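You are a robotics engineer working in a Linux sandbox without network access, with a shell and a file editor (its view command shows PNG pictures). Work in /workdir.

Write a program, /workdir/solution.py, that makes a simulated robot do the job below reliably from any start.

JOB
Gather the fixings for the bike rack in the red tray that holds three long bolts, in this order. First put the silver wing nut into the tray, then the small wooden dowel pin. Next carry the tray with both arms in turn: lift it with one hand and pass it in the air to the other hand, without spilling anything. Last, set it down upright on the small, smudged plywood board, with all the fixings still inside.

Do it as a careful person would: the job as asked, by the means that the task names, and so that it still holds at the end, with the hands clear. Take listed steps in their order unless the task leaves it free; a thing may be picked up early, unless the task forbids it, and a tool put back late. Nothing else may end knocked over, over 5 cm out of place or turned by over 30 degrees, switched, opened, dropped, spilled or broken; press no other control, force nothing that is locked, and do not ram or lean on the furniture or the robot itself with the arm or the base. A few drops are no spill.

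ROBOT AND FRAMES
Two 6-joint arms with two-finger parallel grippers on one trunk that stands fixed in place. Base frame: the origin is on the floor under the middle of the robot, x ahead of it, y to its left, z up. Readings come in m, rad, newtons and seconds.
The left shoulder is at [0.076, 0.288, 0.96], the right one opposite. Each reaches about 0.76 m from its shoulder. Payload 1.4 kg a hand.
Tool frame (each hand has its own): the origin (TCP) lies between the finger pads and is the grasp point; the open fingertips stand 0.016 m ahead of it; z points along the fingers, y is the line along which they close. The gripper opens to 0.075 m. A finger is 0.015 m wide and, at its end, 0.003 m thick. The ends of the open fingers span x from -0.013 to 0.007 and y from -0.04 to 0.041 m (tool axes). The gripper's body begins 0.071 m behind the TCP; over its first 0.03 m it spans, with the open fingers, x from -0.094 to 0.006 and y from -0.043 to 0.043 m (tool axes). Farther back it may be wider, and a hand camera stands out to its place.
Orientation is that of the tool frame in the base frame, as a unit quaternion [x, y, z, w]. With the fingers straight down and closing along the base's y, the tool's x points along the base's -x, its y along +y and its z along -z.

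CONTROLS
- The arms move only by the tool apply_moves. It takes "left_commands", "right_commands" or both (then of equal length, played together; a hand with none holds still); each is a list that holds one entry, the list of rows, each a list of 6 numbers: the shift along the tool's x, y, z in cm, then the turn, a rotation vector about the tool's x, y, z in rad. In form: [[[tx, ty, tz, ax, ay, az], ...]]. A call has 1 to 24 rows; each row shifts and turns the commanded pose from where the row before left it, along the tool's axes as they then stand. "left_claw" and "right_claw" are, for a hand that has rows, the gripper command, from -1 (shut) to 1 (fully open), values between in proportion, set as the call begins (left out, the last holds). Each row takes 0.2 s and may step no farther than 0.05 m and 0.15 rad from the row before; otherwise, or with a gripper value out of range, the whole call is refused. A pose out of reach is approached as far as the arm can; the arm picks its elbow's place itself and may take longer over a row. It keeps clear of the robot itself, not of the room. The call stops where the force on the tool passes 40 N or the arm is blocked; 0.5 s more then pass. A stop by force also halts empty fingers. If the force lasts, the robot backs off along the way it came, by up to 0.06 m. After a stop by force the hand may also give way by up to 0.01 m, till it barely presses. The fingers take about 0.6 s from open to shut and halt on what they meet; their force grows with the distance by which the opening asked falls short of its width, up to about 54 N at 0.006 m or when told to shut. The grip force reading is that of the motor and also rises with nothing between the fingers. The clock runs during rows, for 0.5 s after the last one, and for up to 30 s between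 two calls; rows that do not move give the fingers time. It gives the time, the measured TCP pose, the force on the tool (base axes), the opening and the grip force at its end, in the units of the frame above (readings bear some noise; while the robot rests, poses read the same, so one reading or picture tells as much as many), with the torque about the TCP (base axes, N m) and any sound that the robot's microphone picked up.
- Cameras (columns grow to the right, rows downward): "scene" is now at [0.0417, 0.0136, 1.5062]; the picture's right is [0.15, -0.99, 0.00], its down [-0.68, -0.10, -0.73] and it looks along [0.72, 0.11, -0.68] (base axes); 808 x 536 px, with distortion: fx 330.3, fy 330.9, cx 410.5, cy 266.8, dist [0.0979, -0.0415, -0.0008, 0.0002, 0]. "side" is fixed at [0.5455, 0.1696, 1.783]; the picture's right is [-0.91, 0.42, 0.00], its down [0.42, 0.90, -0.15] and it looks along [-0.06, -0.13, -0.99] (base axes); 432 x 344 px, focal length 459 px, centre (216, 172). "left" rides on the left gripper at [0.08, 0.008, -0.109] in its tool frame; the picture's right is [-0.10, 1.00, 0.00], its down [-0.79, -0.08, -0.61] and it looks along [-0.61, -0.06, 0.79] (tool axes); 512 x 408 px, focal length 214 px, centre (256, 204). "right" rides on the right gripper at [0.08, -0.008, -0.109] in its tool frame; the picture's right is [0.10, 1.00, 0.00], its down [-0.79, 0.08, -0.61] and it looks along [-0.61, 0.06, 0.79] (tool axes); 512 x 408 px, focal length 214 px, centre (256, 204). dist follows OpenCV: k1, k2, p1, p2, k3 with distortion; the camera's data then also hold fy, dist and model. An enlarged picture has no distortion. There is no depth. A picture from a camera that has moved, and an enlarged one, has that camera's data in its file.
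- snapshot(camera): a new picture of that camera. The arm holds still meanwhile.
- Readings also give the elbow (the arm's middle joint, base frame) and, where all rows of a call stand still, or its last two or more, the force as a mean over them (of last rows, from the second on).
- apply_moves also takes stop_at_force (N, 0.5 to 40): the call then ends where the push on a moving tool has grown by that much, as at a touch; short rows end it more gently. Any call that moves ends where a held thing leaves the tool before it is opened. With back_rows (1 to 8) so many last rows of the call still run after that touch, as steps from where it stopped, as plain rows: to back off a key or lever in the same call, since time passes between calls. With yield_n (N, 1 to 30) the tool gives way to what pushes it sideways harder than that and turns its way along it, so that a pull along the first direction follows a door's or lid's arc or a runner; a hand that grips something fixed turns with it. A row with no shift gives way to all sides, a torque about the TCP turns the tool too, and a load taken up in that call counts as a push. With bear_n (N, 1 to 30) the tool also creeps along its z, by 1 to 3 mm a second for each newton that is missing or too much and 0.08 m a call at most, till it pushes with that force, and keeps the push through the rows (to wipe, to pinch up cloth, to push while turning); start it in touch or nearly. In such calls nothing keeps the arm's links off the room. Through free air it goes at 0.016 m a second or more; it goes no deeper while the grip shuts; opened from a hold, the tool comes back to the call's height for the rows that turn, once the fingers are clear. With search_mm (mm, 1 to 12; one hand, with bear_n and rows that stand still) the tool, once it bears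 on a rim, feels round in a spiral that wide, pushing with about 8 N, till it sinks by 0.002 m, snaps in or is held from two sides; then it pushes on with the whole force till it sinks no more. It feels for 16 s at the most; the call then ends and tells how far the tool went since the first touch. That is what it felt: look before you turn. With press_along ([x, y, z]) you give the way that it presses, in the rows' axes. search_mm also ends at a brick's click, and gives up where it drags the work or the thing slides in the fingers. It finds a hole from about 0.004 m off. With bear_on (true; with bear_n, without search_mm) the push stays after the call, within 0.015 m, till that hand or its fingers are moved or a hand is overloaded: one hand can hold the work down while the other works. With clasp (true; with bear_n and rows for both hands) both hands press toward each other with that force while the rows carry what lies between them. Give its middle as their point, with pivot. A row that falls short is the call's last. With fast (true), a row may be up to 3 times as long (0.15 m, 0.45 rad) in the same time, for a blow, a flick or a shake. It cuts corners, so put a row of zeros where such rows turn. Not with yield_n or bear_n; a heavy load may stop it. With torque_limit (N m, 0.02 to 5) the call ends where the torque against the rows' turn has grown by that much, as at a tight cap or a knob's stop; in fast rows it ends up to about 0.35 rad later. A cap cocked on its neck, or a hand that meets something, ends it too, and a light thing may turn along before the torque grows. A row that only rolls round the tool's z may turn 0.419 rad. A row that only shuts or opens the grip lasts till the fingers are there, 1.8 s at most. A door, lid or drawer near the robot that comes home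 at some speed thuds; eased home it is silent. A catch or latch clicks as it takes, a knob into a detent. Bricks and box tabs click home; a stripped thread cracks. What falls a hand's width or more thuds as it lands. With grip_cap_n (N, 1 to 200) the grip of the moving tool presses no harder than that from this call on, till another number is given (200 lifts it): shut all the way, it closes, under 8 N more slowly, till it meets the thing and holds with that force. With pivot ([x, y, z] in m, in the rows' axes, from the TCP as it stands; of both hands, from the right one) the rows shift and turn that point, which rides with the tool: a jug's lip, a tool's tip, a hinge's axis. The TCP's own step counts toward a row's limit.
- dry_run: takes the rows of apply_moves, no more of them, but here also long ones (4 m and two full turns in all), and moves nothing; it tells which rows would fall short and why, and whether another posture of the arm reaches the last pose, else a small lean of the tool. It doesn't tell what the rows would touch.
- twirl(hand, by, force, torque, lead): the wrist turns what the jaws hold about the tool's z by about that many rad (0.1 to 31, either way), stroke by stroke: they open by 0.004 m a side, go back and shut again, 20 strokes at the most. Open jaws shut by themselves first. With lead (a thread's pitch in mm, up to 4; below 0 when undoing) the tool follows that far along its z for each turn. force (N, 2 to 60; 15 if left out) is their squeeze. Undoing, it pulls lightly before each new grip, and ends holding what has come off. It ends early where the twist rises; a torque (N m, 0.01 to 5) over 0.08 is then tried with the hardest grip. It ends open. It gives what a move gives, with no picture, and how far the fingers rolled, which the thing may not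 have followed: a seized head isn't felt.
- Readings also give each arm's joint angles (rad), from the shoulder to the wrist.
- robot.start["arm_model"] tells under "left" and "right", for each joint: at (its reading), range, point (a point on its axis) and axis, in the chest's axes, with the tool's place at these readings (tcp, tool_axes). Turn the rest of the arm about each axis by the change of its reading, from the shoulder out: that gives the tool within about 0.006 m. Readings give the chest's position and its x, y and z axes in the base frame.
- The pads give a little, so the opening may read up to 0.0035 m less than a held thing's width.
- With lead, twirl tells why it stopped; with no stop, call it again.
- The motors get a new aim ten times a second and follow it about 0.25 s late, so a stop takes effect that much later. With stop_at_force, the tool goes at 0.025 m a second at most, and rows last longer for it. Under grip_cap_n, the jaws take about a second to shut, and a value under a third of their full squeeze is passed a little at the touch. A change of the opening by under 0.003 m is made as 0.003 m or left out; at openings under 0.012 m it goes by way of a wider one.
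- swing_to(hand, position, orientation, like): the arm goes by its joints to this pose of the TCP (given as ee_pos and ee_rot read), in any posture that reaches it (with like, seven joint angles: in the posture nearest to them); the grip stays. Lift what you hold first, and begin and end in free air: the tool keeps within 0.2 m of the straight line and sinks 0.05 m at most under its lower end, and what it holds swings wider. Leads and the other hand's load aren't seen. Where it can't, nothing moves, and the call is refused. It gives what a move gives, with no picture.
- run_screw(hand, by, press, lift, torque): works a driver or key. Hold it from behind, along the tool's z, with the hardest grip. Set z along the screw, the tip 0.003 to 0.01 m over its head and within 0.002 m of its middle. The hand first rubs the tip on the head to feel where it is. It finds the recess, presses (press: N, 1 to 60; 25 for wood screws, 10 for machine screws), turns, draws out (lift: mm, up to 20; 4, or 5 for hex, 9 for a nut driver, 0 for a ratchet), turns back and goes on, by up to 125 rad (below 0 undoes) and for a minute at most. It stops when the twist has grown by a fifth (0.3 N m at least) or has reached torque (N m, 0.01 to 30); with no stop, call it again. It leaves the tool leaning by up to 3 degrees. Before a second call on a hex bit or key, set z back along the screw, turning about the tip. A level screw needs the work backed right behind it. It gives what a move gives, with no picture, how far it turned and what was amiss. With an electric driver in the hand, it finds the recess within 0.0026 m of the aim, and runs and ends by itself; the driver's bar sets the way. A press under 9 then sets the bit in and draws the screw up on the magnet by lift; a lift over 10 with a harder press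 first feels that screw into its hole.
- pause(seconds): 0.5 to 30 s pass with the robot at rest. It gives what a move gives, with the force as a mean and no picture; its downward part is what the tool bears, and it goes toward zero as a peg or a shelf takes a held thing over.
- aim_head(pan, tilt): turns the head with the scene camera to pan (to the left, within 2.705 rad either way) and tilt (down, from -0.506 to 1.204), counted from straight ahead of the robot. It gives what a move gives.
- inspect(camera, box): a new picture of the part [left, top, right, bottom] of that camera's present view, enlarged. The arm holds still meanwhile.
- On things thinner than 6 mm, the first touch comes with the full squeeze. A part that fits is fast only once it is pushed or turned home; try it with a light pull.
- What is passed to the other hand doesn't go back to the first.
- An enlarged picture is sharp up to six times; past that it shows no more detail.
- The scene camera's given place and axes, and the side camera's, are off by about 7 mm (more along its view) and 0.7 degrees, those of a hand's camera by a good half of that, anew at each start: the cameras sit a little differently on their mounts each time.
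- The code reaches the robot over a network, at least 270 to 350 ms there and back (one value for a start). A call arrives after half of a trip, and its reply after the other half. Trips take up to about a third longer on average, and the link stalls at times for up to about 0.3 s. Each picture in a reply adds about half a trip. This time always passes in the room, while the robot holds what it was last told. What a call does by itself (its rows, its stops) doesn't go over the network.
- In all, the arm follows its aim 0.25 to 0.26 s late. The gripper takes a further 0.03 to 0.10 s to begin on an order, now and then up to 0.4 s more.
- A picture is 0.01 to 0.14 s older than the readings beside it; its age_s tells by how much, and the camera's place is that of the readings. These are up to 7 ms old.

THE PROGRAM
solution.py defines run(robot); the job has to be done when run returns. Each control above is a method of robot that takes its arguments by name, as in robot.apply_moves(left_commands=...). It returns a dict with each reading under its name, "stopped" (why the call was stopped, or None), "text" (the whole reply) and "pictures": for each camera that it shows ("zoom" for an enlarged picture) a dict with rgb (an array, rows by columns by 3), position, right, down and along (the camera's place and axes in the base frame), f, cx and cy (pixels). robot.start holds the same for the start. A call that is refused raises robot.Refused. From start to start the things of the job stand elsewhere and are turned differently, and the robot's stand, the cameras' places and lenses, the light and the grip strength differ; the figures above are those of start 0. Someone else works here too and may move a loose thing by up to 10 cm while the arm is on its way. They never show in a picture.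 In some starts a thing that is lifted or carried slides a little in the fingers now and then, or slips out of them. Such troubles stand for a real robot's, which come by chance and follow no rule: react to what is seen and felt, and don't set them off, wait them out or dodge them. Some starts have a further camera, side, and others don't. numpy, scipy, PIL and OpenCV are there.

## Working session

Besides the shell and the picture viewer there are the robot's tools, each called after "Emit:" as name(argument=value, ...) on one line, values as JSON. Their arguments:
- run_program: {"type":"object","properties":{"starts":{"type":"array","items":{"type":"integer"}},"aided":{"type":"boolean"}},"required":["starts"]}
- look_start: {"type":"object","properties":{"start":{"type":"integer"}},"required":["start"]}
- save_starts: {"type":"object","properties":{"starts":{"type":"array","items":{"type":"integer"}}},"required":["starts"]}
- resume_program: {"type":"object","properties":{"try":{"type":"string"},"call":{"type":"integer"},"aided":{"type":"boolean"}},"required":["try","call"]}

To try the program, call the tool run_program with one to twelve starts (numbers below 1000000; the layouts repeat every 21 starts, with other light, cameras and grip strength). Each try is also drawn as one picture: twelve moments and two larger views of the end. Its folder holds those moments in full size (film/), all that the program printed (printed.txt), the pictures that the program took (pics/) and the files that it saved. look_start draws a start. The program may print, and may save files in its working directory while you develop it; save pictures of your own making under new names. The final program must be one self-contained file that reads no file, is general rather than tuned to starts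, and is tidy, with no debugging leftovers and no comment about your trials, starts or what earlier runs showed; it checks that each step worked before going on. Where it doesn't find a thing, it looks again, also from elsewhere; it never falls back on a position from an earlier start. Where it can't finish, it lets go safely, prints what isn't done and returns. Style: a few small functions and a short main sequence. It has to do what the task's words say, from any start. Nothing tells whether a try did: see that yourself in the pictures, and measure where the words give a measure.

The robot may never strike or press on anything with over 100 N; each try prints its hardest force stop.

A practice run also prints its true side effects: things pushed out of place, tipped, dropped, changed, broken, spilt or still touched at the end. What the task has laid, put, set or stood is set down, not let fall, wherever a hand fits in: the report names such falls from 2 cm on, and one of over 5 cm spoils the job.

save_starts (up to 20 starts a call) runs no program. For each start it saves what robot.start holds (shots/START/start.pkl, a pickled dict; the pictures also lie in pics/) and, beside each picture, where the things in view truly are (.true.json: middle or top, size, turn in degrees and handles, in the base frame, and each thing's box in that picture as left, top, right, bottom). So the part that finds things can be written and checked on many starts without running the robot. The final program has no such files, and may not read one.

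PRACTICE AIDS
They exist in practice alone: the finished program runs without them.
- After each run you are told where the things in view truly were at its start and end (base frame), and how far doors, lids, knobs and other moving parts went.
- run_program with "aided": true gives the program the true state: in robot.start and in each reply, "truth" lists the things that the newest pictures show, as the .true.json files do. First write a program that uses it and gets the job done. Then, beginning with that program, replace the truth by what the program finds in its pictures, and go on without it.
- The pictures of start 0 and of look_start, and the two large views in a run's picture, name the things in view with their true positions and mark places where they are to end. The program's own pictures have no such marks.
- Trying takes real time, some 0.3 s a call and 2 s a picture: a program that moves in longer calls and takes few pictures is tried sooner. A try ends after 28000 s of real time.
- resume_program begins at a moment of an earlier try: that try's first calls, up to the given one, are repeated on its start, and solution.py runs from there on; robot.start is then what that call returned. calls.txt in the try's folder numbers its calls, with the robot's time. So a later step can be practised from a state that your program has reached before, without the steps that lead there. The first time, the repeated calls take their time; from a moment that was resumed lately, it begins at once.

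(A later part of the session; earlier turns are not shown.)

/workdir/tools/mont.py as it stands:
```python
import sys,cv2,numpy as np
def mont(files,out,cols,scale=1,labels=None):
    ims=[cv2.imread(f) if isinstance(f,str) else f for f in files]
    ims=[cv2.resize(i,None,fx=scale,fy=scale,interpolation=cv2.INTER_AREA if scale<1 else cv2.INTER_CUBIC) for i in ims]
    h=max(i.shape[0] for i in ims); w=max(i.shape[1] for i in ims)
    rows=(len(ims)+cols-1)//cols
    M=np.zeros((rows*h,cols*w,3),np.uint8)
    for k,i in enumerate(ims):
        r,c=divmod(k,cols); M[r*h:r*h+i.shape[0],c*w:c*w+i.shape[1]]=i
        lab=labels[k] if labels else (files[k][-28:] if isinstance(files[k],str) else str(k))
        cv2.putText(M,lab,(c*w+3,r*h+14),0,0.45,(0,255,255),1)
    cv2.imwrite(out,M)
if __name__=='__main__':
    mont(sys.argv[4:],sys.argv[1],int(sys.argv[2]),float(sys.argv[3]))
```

```bash
cd /workdir; cat src/6_plan.py src/7_job.py; cat dev/options.py dev/hook.py
```

```text
# ---------------------------------------------------------------- planning

def hand_points():
    """Points on the edges of the fingers, a little open, and on the camera, in the tool frame."""
    back = np.linspace(0, 1, 10)
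    edges = [points(x, side * (AJAR / 2 + thick * (0.003 + 0.025 * back)), 0.015 - 0.076 * back)
             for x in (0.006, -0.006 - 0.088 * back) for side in (1, -1) for thick in (0, 1)]
    return np.vstack(edges + [points(*grid([0.076, 0.1], [-0.02, 0, 0.02], [-0.132, -0.108]))])


HAND = hand_points()
PINCH = np.array([0.001, 0.0, 0.012])       # where the fingertips hold a small thing, in the tool frame
DRAFT = 0.17                                # outward slope of the tray's walls


def clearance(cell, hands, ignore):
    """Least distance of each hand pose from the things on the bench; the tray counts as its walls."""
    spots, gap = carry(hands, HAND), np.full(len(hands), np.inf)
    for kind, pose in cell.place.items():
        if kind not in ignore:
            local = carry(np.linalg.inv(pose), spots)
            beside = (np.abs(local[..., :2]) - np.array(kind.size[:2]) / 2).max(-1)
            if kind is TRAY:
                beside = np.abs(beside + 0.004) - 0.004
            gap = np.minimum(gap, np.maximum(beside, local[..., 2] - kind.size[2]).min(1))
    return gap


def cheapest(cell, arm, hands, cost, height, ignore):
    """Cost and index of the best of some hand poses that are clear of things and in reach, also from height over them."""
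    room = np.minimum(arm.room(hands), arm.room(backed(hands, height)))
    usable = np.flatnonzero(room > 0.06)
    gap = clearance(cell, hands[usable], ignore)
    total = np.full(len(hands), np.inf)
    total[usable] = (cost[usable] + (np.maximum(0.2 - room[usable], 0) / 0.08) ** 2
                     + np.where(gap > 0, (np.maximum(0.016 - gap, 0) / 0.004) ** 2, np.inf))
    return total.min(), total.argmin()


def plan_pinch(cell, arm, kind, spots, yaw, freedom, spot_cost=0.0):
    """Cost and hand pose for fingertips down at one of the spots, heading along yaw within about freedom.

    The finger nearer to the robot should ride a little higher, so that it can't catch on the bench's front edge.
    """
    spot, askew, lean, roll = grid(np.arange(len(spots)), np.radians(np.arange(-180, 180, 10)),
                                   np.linspace(0, 0.75, 11), np.linspace(-0.33, 0.33, 11))
    axes = hand_axes(yaw + askew, lean, roll)
    offset = -axes @ PINCH
    offset[:, 2] = -(axes @ (HAND * [1, 0.4 if arm.load else 1, 1]).T)[:, 2].min(1)
    hands, slope = frame(spots[spot] + offset, axes), axes[:, 2, 1] + 0.14 * axes[:, 0, 1]
    cost = (wrap(askew, np.pi) / freedom) ** 2 + (lean / 0.5) ** 2 + (slope / 0.14) ** 2
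    cost += 0.5 * (1 - axes[:, :, 1] @ arm.pose[:3, 1])
    cost, best = cheapest(cell, arm, hands, cost + (spot_cost + np.zeros(len(spots)))[spot], HOVER, [kind])
    return cost, hands[best]


def plan_pick(cell, arm, kind):
    return plan_pinch(cell, arm, kind, cell.place[kind][None, :3, 3], yaw_of(cell.place[kind]), 0.28)


def plan_release(cell, arm, kind):
    """Aim for a groove between the bolts, in the part of the tray that is kept for this fixing."""
    tray = level(cell.place[TRAY][:3, 3], wrap(yaw_of(cell.place[TRAY]), np.pi))
    spots = carry(tray, points([0.02, -0.02, 0], 0.014 if kind is NUT else -0.014, 0.004))
    return plan_pinch(cell, arm, kind, spots, yaw_of(tray), 1.0)


def wall_grips(arm, wall, lean, slide=0.0):
    """Hand poses, in the tray's frame, that grip a wall with the tray toward the other arm; odd walls are short."""
    spot = points(slide, arm.side * np.where(wall % 2, 0.079, 0.054), 0.034)
    return level(np.zeros(3), wall * np.pi / 2) @ frame(spot, hand_axes(0, lean, -arm.side * DRAFT))


def plan_lift(cell, arm, walls=range(4)):
    """Cost, wall and hand pose for lifting the tray; a short wall leaves the hands more room for passing it."""
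    wall, lean, slide = grid(walls, np.linspace(0.5, 0.9, 9), np.linspace(-0.02, 0.02, 5))
    hands = cell.place[TRAY] @ wall_grips(arm, wall, lean, slide)
    cost = 3 * (1 - wall % 2) + ((lean - 0.6) / 0.2) ** 2 + (slide / 0.008) ** 2
    cost, best = cheapest(cell, arm, hands, cost, CARRY + 0.015, [TRAY])
    return cost, wall[best], hands[best]


def plan_landing(cell, arm, hold):
    """Cost and pose of the tray on the middle of the board, in line with it as far as the arm allows."""
    askew = np.radians(np.arange(-180, 180, 5))
    trays = level(cell.place[BOARD][:3, 3] + BOARD.size[2] * UP, yaw_of(cell.place[BOARD]) + askew)
    swing = np.arccos(np.clip(dot((trays @ hold)[:, :3, 1], arm.pose[:3, 1]), -1, 1))
    cost, best = cheapest(cell, arm, trays @ hold, np.abs(wrap(askew, np.pi)) / 0.08 + swing, CARRY, [TRAY])
    return cost, trays[best]


def relay_cost(cell, giver, taker):
    """Cost of lifting the tray with one arm and setting it down with the other."""
    return plan_lift(cell, giver)[0] + min(plan_landing(cell, taker, wall_grips(taker, 1, 0.7))[0] / 10, 100)


def plan_taking(cell, arm, wall):
    """Hand pose on the carried tray, clear of the other arm and leaning so that the board can be reached."""
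    holds = wall_grips(arm, np.array(wall), np.linspace(0.3, 0.8, 6))
    costs = [plan_landing(cell, arm, hold)[0] + ((lean - 0.6) / 0.2) ** 2 for hold, lean in zip(holds, np.linspace(0.3, 0.8, 6))]
    for index in np.argsort(costs):
        hand = cell.place[TRAY] @ holds[index]
        if np.isfinite(costs[index]) and arm.room(np.array([hand, backed(hand, HOVER)])).min() > 0.12:
            closer = frame([0, -0.015 * arm.side, 0]) @ hand
            rows = rows_between(np.array([arm.reading, arm.as_read(backed(hand, HOVER)), arm.as_read(closer)]))
            if "fall short" not in cell.robot.dry_run(**{arm.name + "_commands": [rows.tolist()]})["text"]:
                return hand
    raise Setback(f"the {arm.name} hand can't take the tray over")


# ---------------------------------------------------------------- the steps of the job

def planned(plan, complaint):
    require(np.isfinite(plan[0]), complaint)
    return plan[-1]


def take(arm, kind, pose, least, most):
    """Shut the fingers on a thing that lies at pose, and check by the opening that they have it."""
    arm.grip(0.0, squeeze=FIRM if kind is TRAY else GENTLE)
    require(least < arm.opening < most, f"the {arm.name} hand missed the {kind.name}")
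    arm.hold, arm.refuge = np.linalg.inv(pose) @ arm.pose, arm.pose


def release(arm):
    arm.grip(AJAR if arm.load is TRAY else arm.opening + 0.012)
    arm.rise(arm.pose[2, 3] + 0.06, gently=0.03)


def aim_at(cell, arm, kind):
    """Bring the open hand close over a fixing; gives its pose for gripping and its camera's line of sight."""
    for look in (True, False):
        hand = planned(plan_pick(cell, arm, kind), f"the {kind.name} is out of reach")
        arm.move(backed(hand, HOVER))
        if look:
            cell.sight(arm, kind, 0.045)
    lay = cell.place[kind]
    arm.grip(max(AJAR, 0.018 + kind.size[0] * abs(hand[:3, 1] @ lay[:3, 0])))
    arm.move(backed(hand, 0.04))
    line = cell.sight(arm, kind, 0.025)
    require(abs(wrap(yaw_of(cell.place[kind]) - yaw_of(lay), np.pi)) < 0.4, f"the {kind.name} has turned")
    return frame((cell.place[kind] - lay)[:3, 3]) @ hand, line


def pick(cell, arm, kind):
    """Pick a fixing off the bench. The height at which the fingertips touch tells how far off the camera saw it."""
    arm.grip(AJAR)
    hand, line = aim_at(cell, arm, kind)
    hand = frame(arm.creep(hand, -0.025) * line) @ hand
    if apart(hand, arm.pose) > (0.004 if kind is NUT else 0.01):
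        arm.creep(hand, 0.006)
        arm.creep(hand, -0.012)
    take(arm, kind, cell.place[kind], 0.0011, 0.045)
    arm.load = kind
    arm.rise(hand[2, 3] + HOVER, gently=0.012)


def lower(arm, hand, over, beyond):
    """From over the hand's pose, lower what it holds till it rests, at most beyond under that pose."""
    arm.move(backed(hand, over))
    height = arm.creep(hand, -beyond)
    require(0.003 - beyond < height < over - 0.008, f"the {arm.load.name} doesn't come to rest where it should")


def over_tray(cell, arm, kind):
    """Bring the hand over the tray and let it see the tray; gives the hand's pose for releasing a fixing there."""
    for look in (True, False):
        hand = planned(plan_release(cell, arm, kind), "the tray is out of reach")
        arm.move(backed(hand, HOVER))
        if look:
            arm.align(cell.place[TRAY])
    return hand


def bring_nearer(cell, arm, kind):
    """Lay a fixing on bare bench toward the tray, for the other hand."""
    bare = cell.overview.from_above(cell.bare, WORK_MIDDLE, WORK_HALF, 0.02) > 0.97
    spots = WORK_MIDDLE + 0.02 * np.pad(np.argwhere(bare) - np.array(bare.shape) // 2, ((0, 0), (0, 1)))
    distance = np.linalg.norm(spots - [0.5, -0.06 * arm.side, BENCH], axis=1)
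    near = np.argsort(distance)[:12]
    hand = planned(plan_pinch(cell, arm, kind, spots[near], 0.6 * arm.side, 1.0, distance[near] / 0.02), "no bare spot")
    arm.move(backed(hand, HOVER))
    lower(arm, hand, 0.04, 0.025)
    release(arm)


def has_gone_in(cell, kind):
    """Whether the tray shows something that it didn't before the fixing was fetched."""
    new = cell.contents & ~cv2.dilate(cell.before.setdefault(kind, cell.contents), np.ones((3, 3)))
    return cv2.morphologyEx(new, cv2.MORPH_OPEN, np.ones((3, 3))).sum() > 30


def gather(cell, kind):
    """Put one fixing into the tray."""
    cell.survey()
    if has_gone_in(cell, kind) and not cell.glance(kind, SURE):
        return
    cell.find(BOARD)
    cell.find(kind)
    if kind is NUT:
        cell.glance(DOWEL)
    plans = [(plan_pick(cell, arm, kind)[0], min(plan_release(cell, arm, kind)[0], 100)) for arm in cell.arms]
    best = np.argmin(np.sum(plans, 1))
    arm = cell.arms[best]
    if plans[best][1] == 100:
        pick(cell, arm, kind)
        bring_nearer(cell, arm, kind)
        raise Setback(f"the {kind.name} had to be brought within the other hand's reach")
    over_tray(cell, arm, kind)
    pick(cell, arm, kind)
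    lower(arm, over_tray(cell, arm, kind), 0.045, 0.02)
    release(arm)
    del cell.place[kind]
    cell.survey()
    require(not cell.glance(kind, SURE if has_gone_in(cell, kind) else FAIR), f"the {kind.name} isn't in the tray")


def grip_wall(cell, arm, hand):
    """From over it, put the fingers round a wall of the tray and shut them."""
    arm.move(backed(hand, 0.055))
    arm.align(cell.place[TRAY])
    arm.move(backed(hand, 0.04))
    require(arm.creep(hand, 0.0) < 0.008, "the fingers didn't get round the tray's wall")
    take(arm, TRAY, cell.place[TRAY], 0.001, 0.006)


def lift_tray(cell, arm):
    """Lift the tray by a wall; gives that wall's number."""
    arm.grip(AJAR)
    plan = plan_lift(cell, arm)
    arm.move(backed(planned(plan, "the tray is out of reach"), HOVER - 0.015))
    arm.align(cell.place[TRAY])
    grip_wall(cell, arm, planned(plan_lift(cell, arm, [plan[1]]), "the tray is out of reach"))
    arm.load = TRAY
    arm.rise(arm.pose[2, 3] + BENCH + CARRY - cell.place[TRAY][2, 3], gently=0.02)
    return plan[1]


def pass_tray(cell, giver, taker, wall):
    """Hold the tray level before the chest, and let the other hand take it by the opposite wall."""
    x = np.clip((cell.place[TRAY] + cell.place[BOARD])[0, 3] / 2, 0.5, 0.56)
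    meeting = level([x, 0.0, BOARD_TOP + CARRY], -wall * np.pi / 2)
    for _ in range(3):
        giver.move(meeting @ giver.hold)
        if tilt_of(cell.watch(giver)) < 0.05:
            break
    taker.grip(AJAR)
    hand = plan_taking(cell, taker, wall)
    taker.move(backed(hand, HOVER))
    taker.align(cell.watch(giver))
    grip_wall(cell, taker, hand)
    taker.load, cell.receiver = TRAY, taker
    taker.refuge = plan_landing(cell, taker, taker.hold)[1] @ taker.hold
    release(giver)
    giver.park()


def approach_board(cell, arm, slack):
    """Bring the tray down in stages; tells whether it rests within slack of the middle of the board."""
    arm.rise(BOARD_TOP + CARRY + 0.015 + arm.hold[2, 3], gently=0.012)
    for height in (CARRY, 0.04):
        cell.watch(arm)
        hand = planned(plan_landing(cell, arm, arm.hold), "the board is out of reach") @ arm.hold
        arm.move(backed(hand, height))
        if cell.board_has_moved():
            return False
    lower(arm, hand, 0.04, 0.04)
    return not cell.board_has_moved() and apart(cell.see_landed(arm), cell.place[BOARD]) < slack


def land_tray(cell, arm):
    """Set the tray down on the board, and follow the board if someone moves it meanwhile."""
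    cell.board_has_moved()
    require(any(approach_board(cell, arm, slack) for slack in np.linspace(0.01, 0.022, 7)),
            "the tray doesn't come to rest on the middle of the board")
    release(arm)
    arm.park()
    cell.board_has_moved()


def move_tray(cell):
    """Carry the tray to the board with both arms in turn; once passed, it stays with the hand that took it."""
    cell.survey()
    for kind in (NUT, DOWEL):
        if cell.glance(kind, SURE):
            gather(cell, kind)
    if cell.receiver:
        cell.glance(BOARD)
        lift_tray(cell, cell.receiver)
    else:
        cell.find(BOARD)
        giver, taker = min(cell.arms, cell.arms[::-1], key=lambda pair: relay_cost(cell, *pair))
        pass_tray(cell, giver, taker, lift_tray(cell, giver))
    land_tray(cell, cell.receiver)
    cell.survey()
    require(apart(cell.place[TRAY], cell.place[BOARD]) < 0.025, "the tray isn't on the middle of the board")


def put_back(arm):
    if arm.load:
        arm.rise(arm.refuge[2, 3] + CARRY)
        arm.move(backed(arm.refuge, CARRY))
        arm.creep(arm.refuge, -0.04)
        release(arm)


def withdraw(arm):
    if not arm.load:
        arm.correct(arm.reading)
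        arm.grip(max(arm.opening, AJAR))
        if arm.pose[2, 3] < BENCH + 1.5 * HOVER:
            arm.rise(arm.pose[2, 3] + 0.05, gently=0.03)
        arm.park()


def let_go(cell):
    """Draw the empty hand away, put what the other holds back down, and draw that away too."""
    for arm in sorted(cell.arms, key=lambda arm: arm.load is not None):
        attempt(cell, put_back, arm)
        attempt(cell, withdraw, arm)


def attempt(cell, action, *arguments):
    """Do something, and tell whether it worked."""
    try:
        action(*arguments)
        return True
    except (Setback, cell.robot.Refused) as setback:
        print("Setback:", setback)
        return False


def succeeds(cell, step, *things):
    for _ in range(TRIES):
        if attempt(cell, step, cell, *things):
            return True
        let_go(cell)
    return False


def prepare(cell):
    cell.robot.aim_head(pan=0.0, tilt=0.95)
    for arm in cell.arms:
        arm.find_mount()
        arm.park()


def run(robot):
    cell = Cell(robot)
    steps = [("cameras ready", prepare), ("wing nut in the tray", gather, NUT), ("dowel pin in the tray", gather, DOWEL),
             ("tray passed over and set on the board", move_tray)]
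    for index, (_, *step) in enumerate(steps):
        if not succeeds(cell, *step):
            print("Not done:", "; ".join(name for name, *_ in steps[index:]))
            return
    print("Done.")


DEV_HELD=False; FAKE_BOARD=False; FAKE_SLIP={}; SKIP_GATHER=False; FAKE_RELAY=True; FAKE_TILT=False; FAKE_BLIND=0


# ======== practice-only logging ========
import pickle as _pickle, traceback as _tb, time as _time
_f=None; _T={}; _n=[0]; _store=[]
def _say(*a): print(*a,file=_f,flush=True)
def _mm(v): return np.round(1000*np.asarray(v),1).tolist()
def _dg(A): return np.round(np.degrees(Rotation.from_matrix(A[:3,:3]).as_rotvec()),1).tolist()
def _hand(P):
    y,r,p=np.degrees(Rotation.from_matrix(P[:3,:3]@hand_axes(0)).as_euler('ZXY')); return '%s y%.0f l%.0f r%.0f'%(np.round(P[:3,3],3).tolist(),y,-p,r)
class _Spy:
    def __init__(s,r): s._r=r; s.start=r.start; s.Refused=r.Refused; s.calls=0; s._truth(r.start)
    def _truth(s,r):
        for t in r.get('truth') or []:
            if t['name'] in('wing nut','dowel pin','bolt tray','rough plywood blank'):
                key=(t['centre'],t['yaw'],t['tilt'])
                if _T.get(t['name'])!=key: _say('      TRUTH',t['name'],*key)
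                _T[t['name']]=key
    def __getattr__(s,name):
        def call(**k):
            r=getattr(s._r,name)(**k); s.calls+=1; s._truth(r)
            extra=[l for l in r['text'].split('\n') if not l.startswith(('time','left_','right_','chest','head')) and 'joints allow' not in l]
            if name in('apply_moves','dry_run') and (extra or r.get('stopped')): _say('   TEXT',name,r.get('stopped'),*extra)
            return r
        return call
def _wrap(owner,name,after):
    fn=owner[name] if isinstance(owner,dict) else getattr(owner,name)
    def w(*a,**k):
        r=fn(*a,**k); after(r,*a,**k); return r
    if isinstance(owner,dict): owner[name]=w
    else: setattr(owner,name,w)
def _save(im,tag):
    _n[0]+=1; cv2.imwrite('dbg_%02d_%s.jpg'%(_n[0],tag),im); return _n[0]
def _fit(r,view,pose,pivot,shift,tilt):
    im=view.picture['rgb'][...,::-1].copy()
    for Q,c in((pose,(255,128,0)),(r[1],(0,255,0))): cv2.polylines(im,[np.int32(16*cv2.convexHull(np.float32(view.pixel(carry(Q,TRAY_HULL)))).clip(-3000,3000))],True,c,1,cv2.LINE_AA,4)
    _store.append(('fit',_n[0]+1,view.picture,view.correction,pose,pivot,shift,tilt,dict(_T)))
    _say('  FIT #%d share %.2f at %s yaw %.1f tilt %s moved %s %s'%(_save(im,'fit'),r[0],_mm(r[1][:3,3]),np.degrees(yaw_of(r[1])),np.degrees(r[1][:2,2]).round(1).tolist(),_mm((r[1]-pose)[:3,3]),_dg(r[1]@np.linalg.inv(pose))))
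def _search(r,view,kind,middle,half,*a,**k):
    n=''
    if np.max(half)<.1 and kind is not FINGER:
        im=view.picture['rgb'][...,::-1].copy()
        for q in view.pixel(carry(r[1],kind.on)): cv2.circle(im,(int(q[0]),int(q[1])),0,(0,255,0),-1)
        _store.append(('search',_n[0]+1,view.picture,view.correction,kind.name,middle,half,dict(_T))); n='#%d'%_save(im,'part')
    _say('  SEARCH',n,kind.name,'%.2f'%r[0],_mm(r[1][:3,3]),'yaw %.0f'%np.degrees(yaw_of(r[1])))
_g=globals()
_wrap(_g,'fit_tray',_fit); _wrap(_g,'search',_search)
_wrap(Arm,'step',lambda r,a,g:_say(' ',a.robot.calls,'t%.0f'%a.readings['time'],a.name[0],_hand(g),'err',_mm((a.pose-g)[:3,3]),_dg(a.pose@np.linalg.inv(g)),'room %.2f'%a.room(g),'op',a.opening,'F',a.readings[a.name+'_ft_force']))
_wrap(Arm,'grip',lambda r,a,o,**k:_say(' ',a.robot.calls,'GRIP',a.name,o,k,'->',a.opening,a.readings[a.name+'_finger_force']))
_wrap(Arm,'creep',lambda r,a,g,h:_say('  CREEP',a.name,'to %.0f ends at %.1f'%(1000*h,1000*r)))
_wrap(Cell,'sight',lambda r,c,a,k,w:_say('  SIGHT',k.name,w,'at',_mm(c.place[k][:3,3]),'yaw %.0f'%np.degrees(yaw_of(c.place[k])),'line',r.round(2)))
def _take(r,a,k,p,*_):
    if k is not TRAY:
        _n[0]+=1; cv2.imwrite('held_%02d.jpg'%_n[0],a.robot.snapshot(camera=a.name)['pictures'][a.name]['rgb'][100:260,176:336,::-1]); _say('  HELD #%d'%_n[0],k.name,a.opening)
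if DEV_HELD: _wrap(_g,'take',_take)
_wrap(Arm,'align',lambda r,a,t:_say('  ALIGN',a.name,_mm(a.shift),_dg(a.twist)))
_wrap(Arm,'find_mount',lambda r,a:_say('  MOUNT',a.name,_mm(a.mount)))
_wrap(_g,'has_gone_in',lambda r,c,k:_say('  GONE_IN',k.name,r,cv2.morphologyEx(c.contents&~cv2.dilate(c.before[k],np.ones((3,3))),cv2.MORPH_OPEN,np.ones((3,3))).sum()))
for _p in('plan_pick','plan_release','plan_lift'): _wrap(_g,_p,lambda r,c,a,*b,_p=_p:_say('  PLAN',_p,a.name,'%.1f'%r[0],_hand(r[-1])))
def _bs(r,before,now,board):
    _store.append(('board',_n[0]+1,before.picture,before.correction,now.picture,now.correction,board,0,dict(_T)))
    _say('  BOARD #%d'%_save(now.picture['rgb'][...,::-1],'board'),'at',_mm(board[:3,3]),'shift',_mm((r-board)[:3,3]),'turn %.0f'%np.degrees(wrap(yaw_of(r)-yaw_of(board))))
_wrap(_g,'follow_board',_bs)
def _paint(view,board,d):
    im=view.picture['rgb']; c=mirrored(points(.073,.048,[0,.018]))
    def mask(P):
        m=np.zeros(im.shape[:2],np.uint8); cv2.fillConvexPoly(m,cv2.convexHull(np.int32(view.pixel(carry(P,c)))),1); return cv2.dilate(m,np.ones((3,3)))
    q=mirrored(points(.07,.045,[.012])); Hm=cv2.getPerspectiveTransform(np.float32(view.pixel(carry(board,q))),np.float32(view.pixel(carry(d@board,q))))
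    out=im.copy(); out[cv2.dilate(mask(board),np.ones((5,5)))>0]=np.median(im[(cv2.dilate(mask(board),np.ones((25,25)))-cv2.dilate(mask(board),np.ones((7,7))))>0],0)
    m=mask(d@board)>0; out[m]=cv2.warpPerspective(im,Hm,im.shape[1::-1])[m]
    return View(dict(view.picture,rgb=out),view.correction)
if FAKE_BOARD:
    _land=land_tray
    def land_tray(cell,arm):
        if not hasattr(cell,'_faked'):
            rng=np.random.default_rng(int(1e6*abs(cell.place[BOARD][0,3]))); b=cell.place[BOARD]
            for _ in range(200):
                a=rng.uniform(0,6.28); d=frame(rng.uniform(.05,.1)*np.array([np.cos(a),np.sin(a),0])); p=(d@b)[:3,3]
                d=level(p,rng.normal(0,.25))@frame(-b[:3,3]); bh=np.median(cell.overview.from_above(cell.overview.tone(HUE),WORK_MIDDLE,WORK_HALF/2,.01))
                if .42<p[0]<.68 and -.33<p[1]<.05 and np.abs(cell.overview.from_above(cell.overview.tone(HUE),p-[.07,0,0],.02,.01)-bh).mean()<.06: break
            cell._faked=1; cell.place[BOARD]=d@b; cell.overview=_paint(cell.overview,b,d); _say('  FAKE board',_mm(p-b[:3,3]),_dg(d))
            if hasattr(cell,'board_seen'): cell.board_seen=d@b
        _land(cell,arm)
if FAKE_SLIP:
    _send=Arm.send; _slip={}
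    def send(a,rows,**k):
        if a.load and a.load.name.split()[-1] in FAKE_SLIP and not k:
            key=a.load.name; s=_slip.setdefault(key,[np.random.default_rng(int(1e6*abs(a.pose[0,3]))).integers(*FAKE_SLIP[key.split()[-1]])]); s[0]-=1
            if s[0]==0:
                _say('  FAKE slip',key,a.name,_hand(a.pose)); z=[[[0]*6]]
                a.robot.apply_moves(**{a.name+'_commands':z,a.name+'_claw':2*(a.opening+.013)/OPEN-1}); a.robot.apply_moves(**{a.name+'_commands':z,a.name+'_claw':-1})
        _send(a,rows,**k)
    Arm.send=send
if SKIP_GATHER:
    def gather(cell,kind): pass
    _gl=Cell.glance; Cell.glance=lambda c,k,*a: False if k in(NUT,DOWEL) else _gl(c,k,*a)
if FAKE_TILT:
    _land2=land_tray
    def land_tray(cell,arm):
        if hasattr(cell,'_tilted'): return _land2(cell,arm)
        cell._tilted=1; b=cell.place[BOARD]; rng=np.random.default_rng(int(1e6*abs(b[0,3])))
        d=b[:3,1]*np.sign(b[1,1]+b[0,1])*rng.uniform(.052,.085); cell.place[BOARD]=frame(d)@b
        arm.rise(BOARD_TOP + CARRY + 0.015 + arm.hold[2, 3], gently=0.012); cell.watch(arm)
        hand=plan_landing(cell,arm,arm.hold)[1]@arm.hold; arm.move(backed(hand,CARRY)); lower(arm,hand,.04,.04); release(arm); cell.place[BOARD]=b
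        _say('  FAKE tilt',_mm(d)); raise Setback('fake tilt')
if FAKE_RELAY:
    _pr=plan_release; _pp=plan_pick; _rl={}
    def plan_release(cell,arm,kind):
        r=_pr(cell,arm,kind); return (np.inf,r[1]) if arm.name=='right' else r
    def plan_pick(cell,arm,kind):
        r=_pp(cell,arm,kind); p=_rl.setdefault(kind,cell.place[kind])
        return (np.inf,r[1]) if arm.name=='left' and apart(p,cell.place[kind])<.03 and np.isfinite(_pp(cell,cell.arms[1],kind)[0]) else r
_wrap(Cell,'see_landed',lambda r,c,a:_say('  LANDED off',_mm((r-c.place[BOARD])[:3,3])))
def _req(c,m):
    if not c: _say('!! SETBACK',m); raise Setback(m)
require=_req
_run=run
def run(robot):
    global _f
    _f=open('trace.txt','w'); t0=_time.process_time(); spy=_Spy(robot)
    try: _run(spy)
    except Exception: _say(_tb.format_exc()); print(_tb.format_exc()[-1200:])
    _say('END calls',spy.calls,'cpu %.0f'%(_time.process_time()-t0)); _pickle.dump(_store,open('store.pkl','wb'))
if FAKE_BLIND:
    _looks=Cell.looks
    def looks(c,kind):
        for i,views in enumerate(_looks(c,kind)):
            if kind in (NUT,DOWEL) and getattr(c,'_finding',0) and i<(FAKE_BLIND if kind is NUT else 2): _say('  FAKE blind round',i); continue
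            yield views
    Cell.looks=looks; _find=Cell.find
    def find(c,kind):
        c._finding=1
        try: return _find(c,kind)
        finally: c._finding=0
    Cell.find=find
```

```bash
cd /workdir; ls runs | grep 024; grep -v -E '^  [0-9]+ t[0-9]' runs/024_start31/trace.txt | cut -c1-170 | head -130
```

```text
024_start24
024_start31
024_start35
024_start39
      TRUTH wing nut [0.46, -0.036, 0.772] -16.0 0
      TRUTH bolt tray [0.562, 0.147, 0.782] 0.0 0
      TRUTH dowel pin [0.439, 0.25, 0.767] 74.0 0
      TRUTH rough plywood blank [0.574, -0.201, 0.771] -51.0 0
  2 GRIP left 0.075 {} -> 0.0751 0.0
  SEARCH  fingertip 0.99 [5.6, 36.2, 14.5] yaw 0
  SEARCH  fingertip 0.97 [5.0, 36.6, 14.5] yaw 0
  MOUNT left [5.6, 0.7, -8.3]
  5 GRIP right 0.075 {} -> 0.0751 0.1
  SEARCH  fingertip 0.90 [10.1, 40.8, 14.5] yaw 0
  SEARCH  fingertip 0.31 [4.3, 40.9, 14.5] yaw 0
  SEARCH  fingertip 0.86 [9.5, 40.8, 14.5] yaw 0
  SEARCH  fingertip 0.38 [-6.5, 28.5, 14.5] yaw 0
  SEARCH  fingertip 0.88 [8.9, 41.3, 14.5] yaw 0
  SEARCH  fingertip 0.97 [8.8, 35.2, 14.5] yaw 0
  MOUNT right [-1.8, -3.2, -1.8]
  SEARCH  red tray 0.89 [580.1, 159.2, 762.0] yaw -1
  FIT #1 share 0.89 at [564.3, 153.7, 778.9] yaw 0.3 tilt [-0.7, 0.9] moved [-15.7, -5.5, 16.9] [-0.9, -0.7, 1.7]
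  GONE_IN wing nut False 0
  SEARCH  plywood board 0.88 [590.1, -193.4, 762.0] yaw 129
  SEARCH  wing nut 0.97 [472.3, -29.9, 762.0] yaw 166
  SEARCH  wing nut 0.65 [443.6, 252.6, 762.0] yaw 75
  SEARCH  dowel pin 0.56 [587.1, -133.1, 762.0] yaw -5
  SEARCH  dowel pin 0.92 [449.1, 255.2, 762.0] yaw 73
  PLAN plan_pick left 0.6 [0.47, -0.029, 0.779] y-14 l17 r-4
  PLAN plan_pick right 0.3 [0.471, -0.03, 0.778] y-14 l13 r0
  PLAN plan_release left 2.7 [0.552, 0.165, 0.784] y10 l30 r8
  PLAN plan_pick right 0.3 [0.471, -0.03, 0.778] y-14 l13 r0
  PLAN plan_release right 19.1 [0.55, 0.162, 0.786] y20 l43 r19
  19 GRIP right 0.032 {} -> 0.0316 0.0
  PLAN plan_pick right 0.3 [0.471, -0.03, 0.778] y-14 l13 r0
  SEARCH #2 wing nut 0.99 [455.3, -38.0, 762.0] yaw 168
  SIGHT wing nut 0.045 at [456.8, -38.0, 762.0] yaw 168 line [-0.47  0.12  1.  ]
  PLAN plan_pick right 0.1 [0.456, -0.038, 0.778] y-12 l9 r0
  25 GRIP right 0.032 {} -> 0.0316 0.0
  SEARCH #3 wing nut 0.97 [456.2, -38.1, 762.0] yaw 166
  SIGHT wing nut 0.025 at [457.2, -37.6, 762.0] yaw 165 line [-0.68  0.05  1.  ]
  CREEP right to -25 ends at 1.0
      TRUTH wing nut [0.459, -0.038, 0.772] -15.0 0
  38 GRIP right 0.0 {'squeeze': 20} -> 0.0119 17.1
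      TRUTH wing nut [0.456, -0.041, 0.772] -15.0 1
      TRUTH wing nut [0.458, -0.039, 0.774] -15.0 1
      TRUTH wing nut [0.458, -0.039, 0.777] -15.0 1
      TRUTH wing nut [0.461, -0.038, 0.783] -15.0 0
  CREEP right to 12 ends at 12.4
      TRUTH wing nut [0.458, -0.039, 0.851] -14.0 1
      TRUTH wing nut [0.519, 0.083, 0.768] 10.0 90
   TEXT apply_moves stopped in row 4 (right hand): the held thing left the tool; the commanded pose is now the measured one heard: thud stopped in row 4 (right hand): the
  46 GRIP left 0.0751 {} -> 0.0751 0.0
  47 GRIP right 0.032 {} -> 0.0319 0.1
  CREEP right to 30 ends at 29.1
  SEARCH  red tray 0.93 [579.7, 154.7, 762.0] yaw -2
  FIT #4 share 0.77 at [575.0, 152.7, 764.2] yaw 0.3 tilt [-0.7, 1.7] moved [-4.7, -2.0, 2.2] [-1.7, -0.7, 2.3]
  GONE_IN wing nut False 0
  SEARCH  plywood board 0.89 [590.1, -193.4, 762.0] yaw 129
  SEARCH  wing nut 0.62 [518.5, -164.7, 762.0] yaw 78
  SEARCH  wing nut 0.75 [531.0, 83.5, 762.0] yaw -2
  SEARCH  dowel pin 0.52 [576.1, -128.7, 762.0] yaw 26
  SEARCH  dowel pin 0.92 [449.1, 255.1, 762.0] yaw 73
  PLAN plan_pick left 41.4 [0.529, 0.082, 0.78] y-82 l0 r11
  PLAN plan_release left 2.7 [0.552, 0.165, 0.784] y10 l30 r8
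  PLAN plan_pick right 44.2 [0.528, 0.081, 0.782] y-72 l-0 r19
  PLAN plan_release right 19.1 [0.551, 0.162, 0.786] y20 l43 r19
  PLAN plan_release left 2.7 [0.552, 0.165, 0.784] y10 l30 r8
  FIT #5 share 0.71 at [50.7, -29.7, 99.9] yaw -168.3 tilt [-28.6, 10.7] moved [11.2, -11.4, -9.5] [3.5, 0.1, -1.3]
  ALIGN left [13.1, 6.6, -0.4] [3.6, 0.5, 0.6]
  PLAN plan_release left 2.7 [0.592, 0.165, 0.784] y10 l30 r8
  67 GRIP left 0.032 {} -> 0.0325 0.1
  PLAN plan_pick left 39.7 [0.53, 0.082, 0.779] y-82 l0 r8
  SEARCH #6 wing nut 0.61 [536.1, 125.8, 762.0] yaw 3
  SIGHT wing nut 0.045 at [529.6, 124.3, 762.0] yaw 9 line [-0.14  0.18  1.  ]
  PLAN plan_pick left 17.6 [0.53, 0.128, 0.783] y-1 l4 r-19
  72 GRIP left 0.032 {} -> 0.0325 0.1
  SEARCH #7 wing nut 0.55 [532.6, 125.2, 762.0] yaw 171
!! SETBACK the wing nut is no longer where it was
  76 GRIP left 0.0325 {} -> 0.0325 0.1
  CREEP left to 30 ends at 28.4
  87 GRIP right 0.032 {} -> 0.0319 0.1
  SEARCH  red tray 0.93 [579.7, 154.8, 762.0] yaw -2
  FIT #8 share 0.77 at [575.1, 152.7, 764.2] yaw 0.3 tilt [-0.7, 1.7] moved [-4.6, -2.1, 2.2] [-1.8, -0.6, 2.3]
  GONE_IN wing nut False 0
  SEARCH  plywood board 0.89 [590.2, -193.5, 762.0] yaw 129
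  SEARCH  wing nut 0.61 [518.2, -164.8, 762.0] yaw 78
  SEARCH  wing nut 0.76 [530.7, 83.8, 762.0] yaw -2
  SEARCH  dowel pin 0.56 [587.1, -133.1, 762.0] yaw -5
  SEARCH  dowel pin 0.92 [449.1, 255.1, 762.0] yaw 73
  PLAN plan_pick left 41.6 [0.529, 0.082, 0.78] y-82 l-0 r11
  PLAN plan_release left 2.7 [0.572, 0.165, 0.784] y10 l30 r8
  PLAN plan_pick right 44.5 [0.527, 0.082, 0.782] y-72 l-0 r19
  PLAN plan_release right 19.1 [0.551, 0.162, 0.786] y20 l43 r19
  PLAN plan_release left 2.7 [0.572, 0.165, 0.784] y10 l30 r8
  FIT #9 share 0.62 at [65.4, -27.0, 91.7] yaw -168.5 tilt [-28.3, 11.0] moved [11.4, -11.1, -9.7] [3.6, -0.1, -1.5]
  ALIGN left [13.9, 6.3, -0.6] [3.8, 0.7, 0.5]
  PLAN plan_release left 2.7 [0.572, 0.165, 0.784] y10 l30 r8
  99 GRIP left 0.032 {} -> 0.0325 0.0
  PLAN plan_pick left 39.9 [0.529, 0.083, 0.779] y-82 l-0 r8
  SEARCH #10 wing nut 0.65 [536.1, 124.9, 762.0] yaw 175
  SIGHT wing nut 0.045 at [530.1, 124.4, 762.0] yaw 9 line [-0.13  0.19  1.  ]
  PLAN plan_pick left 17.5 [0.53, 0.128, 0.783] y-1 l4 r-19
  104 GRIP left 0.032 {} -> 0.0325 0.1
  SEARCH #11 wing nut 0.64 [545.3, 123.2, 762.0] yaw 2
  SIGHT wing nut 0.025 at [542.8, 122.7, 762.0] yaw 15 line [-0.7   0.42  1.  ]
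      TRUTH wing nut [0.52, 0.082, 0.768] 5.0 90
      TRUTH bolt tray [0.564, 0.144, 0.782] 0.0 0
      TRUTH wing nut [0.52, 0.082, 0.768] 4.0 90
  CREEP left to -25 ends at 7.5
      TRUTH bolt tray [0.563, 0.144, 0.782] 0.0 0
  CREEP left to 6 ends at 5.2
  CREEP left to -12 ends at -0.2
      TRUTH wing nut [0.52, 0.081, 0.768] 2.0 90
      TRUTH bolt tray [0.563, 0.143, 0.782] 1.0 0
  129 GRIP left 0.0 {'squeeze': 20} -> 0.0067 25.5
  CREEP left to 12 ends at 14.5
  PLAN plan_release left 3.2 [0.553, 0.164, 0.783] y10 l26 r11
  FIT #12 share 0.91 at [27.7, -24.0, 111.3] yaw -170.9 tilt [-24.2, 10.2] moved [-1.0, -3.9, -0.8] [-1.0, 0.3, -0.7]
  ALIGN left [12.2, 11.8, -1.1] [3.2, 0.5, -0.6]
  PLAN plan_release left 3.1 [0.553, 0.164, 0.783] y10 l26 r11
  CREEP left to -20 ends at 0.8
  154 GRIP left 0.0187 {} -> 0.0186 0.0
  CREEP left to 30 ends at 28.4
  CREEP left to 0 ends at 0.0
  SEARCH  red tray 0.96 [581.5, 150.6, 762.0] yaw 9
  FIT #13 share 0.72 at [565.6, 142.5, 780.2] yaw 1.7 tilt [0.0, 6.8] moved [-16.0, -8.1, 18.2] [-6.8, -0.4, -7.5]
  GONE_IN wing nut True 1118
  SEARCH  wing nut 0.62 [517.8, -165.3, 762.0] yaw 79
  SEARCH  wing nut 0.75 [530.4, 81.2, 762.0] yaw 170
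  SEARCH  red tray 0.96 [581.5, 150.7, 762.0] yaw 9
  FIT #14 share 0.72 at [564.7, 142.1, 781.4] yaw 1.7 tilt [0.1, 7.1] moved [-16.8, -8.6, 19.4] [-7.1, -0.4, -7.4]
  GONE_IN dowel pin False 0
  SEARCH  plywood board 0.88 [590.1, -193.4, 762.0] yaw 129
```

```bash
cd /workdir; ls runs/024_start31 | head -50; python3 tools/mont.py view/a.png 3 1.0 runs/024_start31/dbg_04_fit.jpg runs/024_start31/dbg_06_part.jpg runs/024_start31/dbg_07_part.jpg runs/024_start31/dbg_11_part.jpg runs/024_start31/dbg_13_fit.jpg runs/024_start31/dbg_03_part.jpg; cat runs/024_start31/printed.txt | tail -20
```

```text
calls.txt
dbg_01_fit.jpg
dbg_02_part.jpg
dbg_03_part.jpg
dbg_04_fit.jpg
dbg_05_fit.jpg
dbg_06_part.jpg
dbg_07_part.jpg
dbg_08_fit.jpg
dbg_09_fit.jpg
dbg_10_part.jpg
dbg_11_part.jpg
dbg_12_fit.jpg
dbg_13_fit.jpg
dbg_14_fit.jpg
dbg_15_part.jpg
dbg_16_part.jpg
dbg_17_fit.jpg
dbg_18_fit.jpg
dbg_19_part.jpg
dbg_20_part.jpg
dbg_21_fit.jpg
dbg_22_fit.jpg
dbg_23_fit.jpg
dbg_24_fit.jpg
dbg_25_fit.jpg
dbg_26_fit.jpg
dbg_27_fit.jpg
dbg_28_fit.jpg
dbg_29_fit.jpg
dbg_30_fit.jpg
dbg_31_fit.jpg
dbg_32_fit.jpg
dbg_33_fit.jpg
dbg_34_board.jpg
dbg_35_fit.jpg
dbg_36_fit.jpg
dbg_37_board.jpg
dbg_38_fit.jpg
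dbg_39_fit.jpg
dbg_40_board.jpg
dbg_41_board.jpg
dbg_42_fit.jpg
dbg_43_fit.jpg
dbg_44_fit.jpg
dbg_45_board.jpg
dbg_46_fit.jpg
dbg_47_fit.jpg
dbg_48_board.jpg
dbg_49_board.jpg
Setback: the wing nut slipped out of the right hand
Setback: the wing nut is no longer where it was
Setback: the dowel pin had to be brought within the other hand's reach
Done.
```

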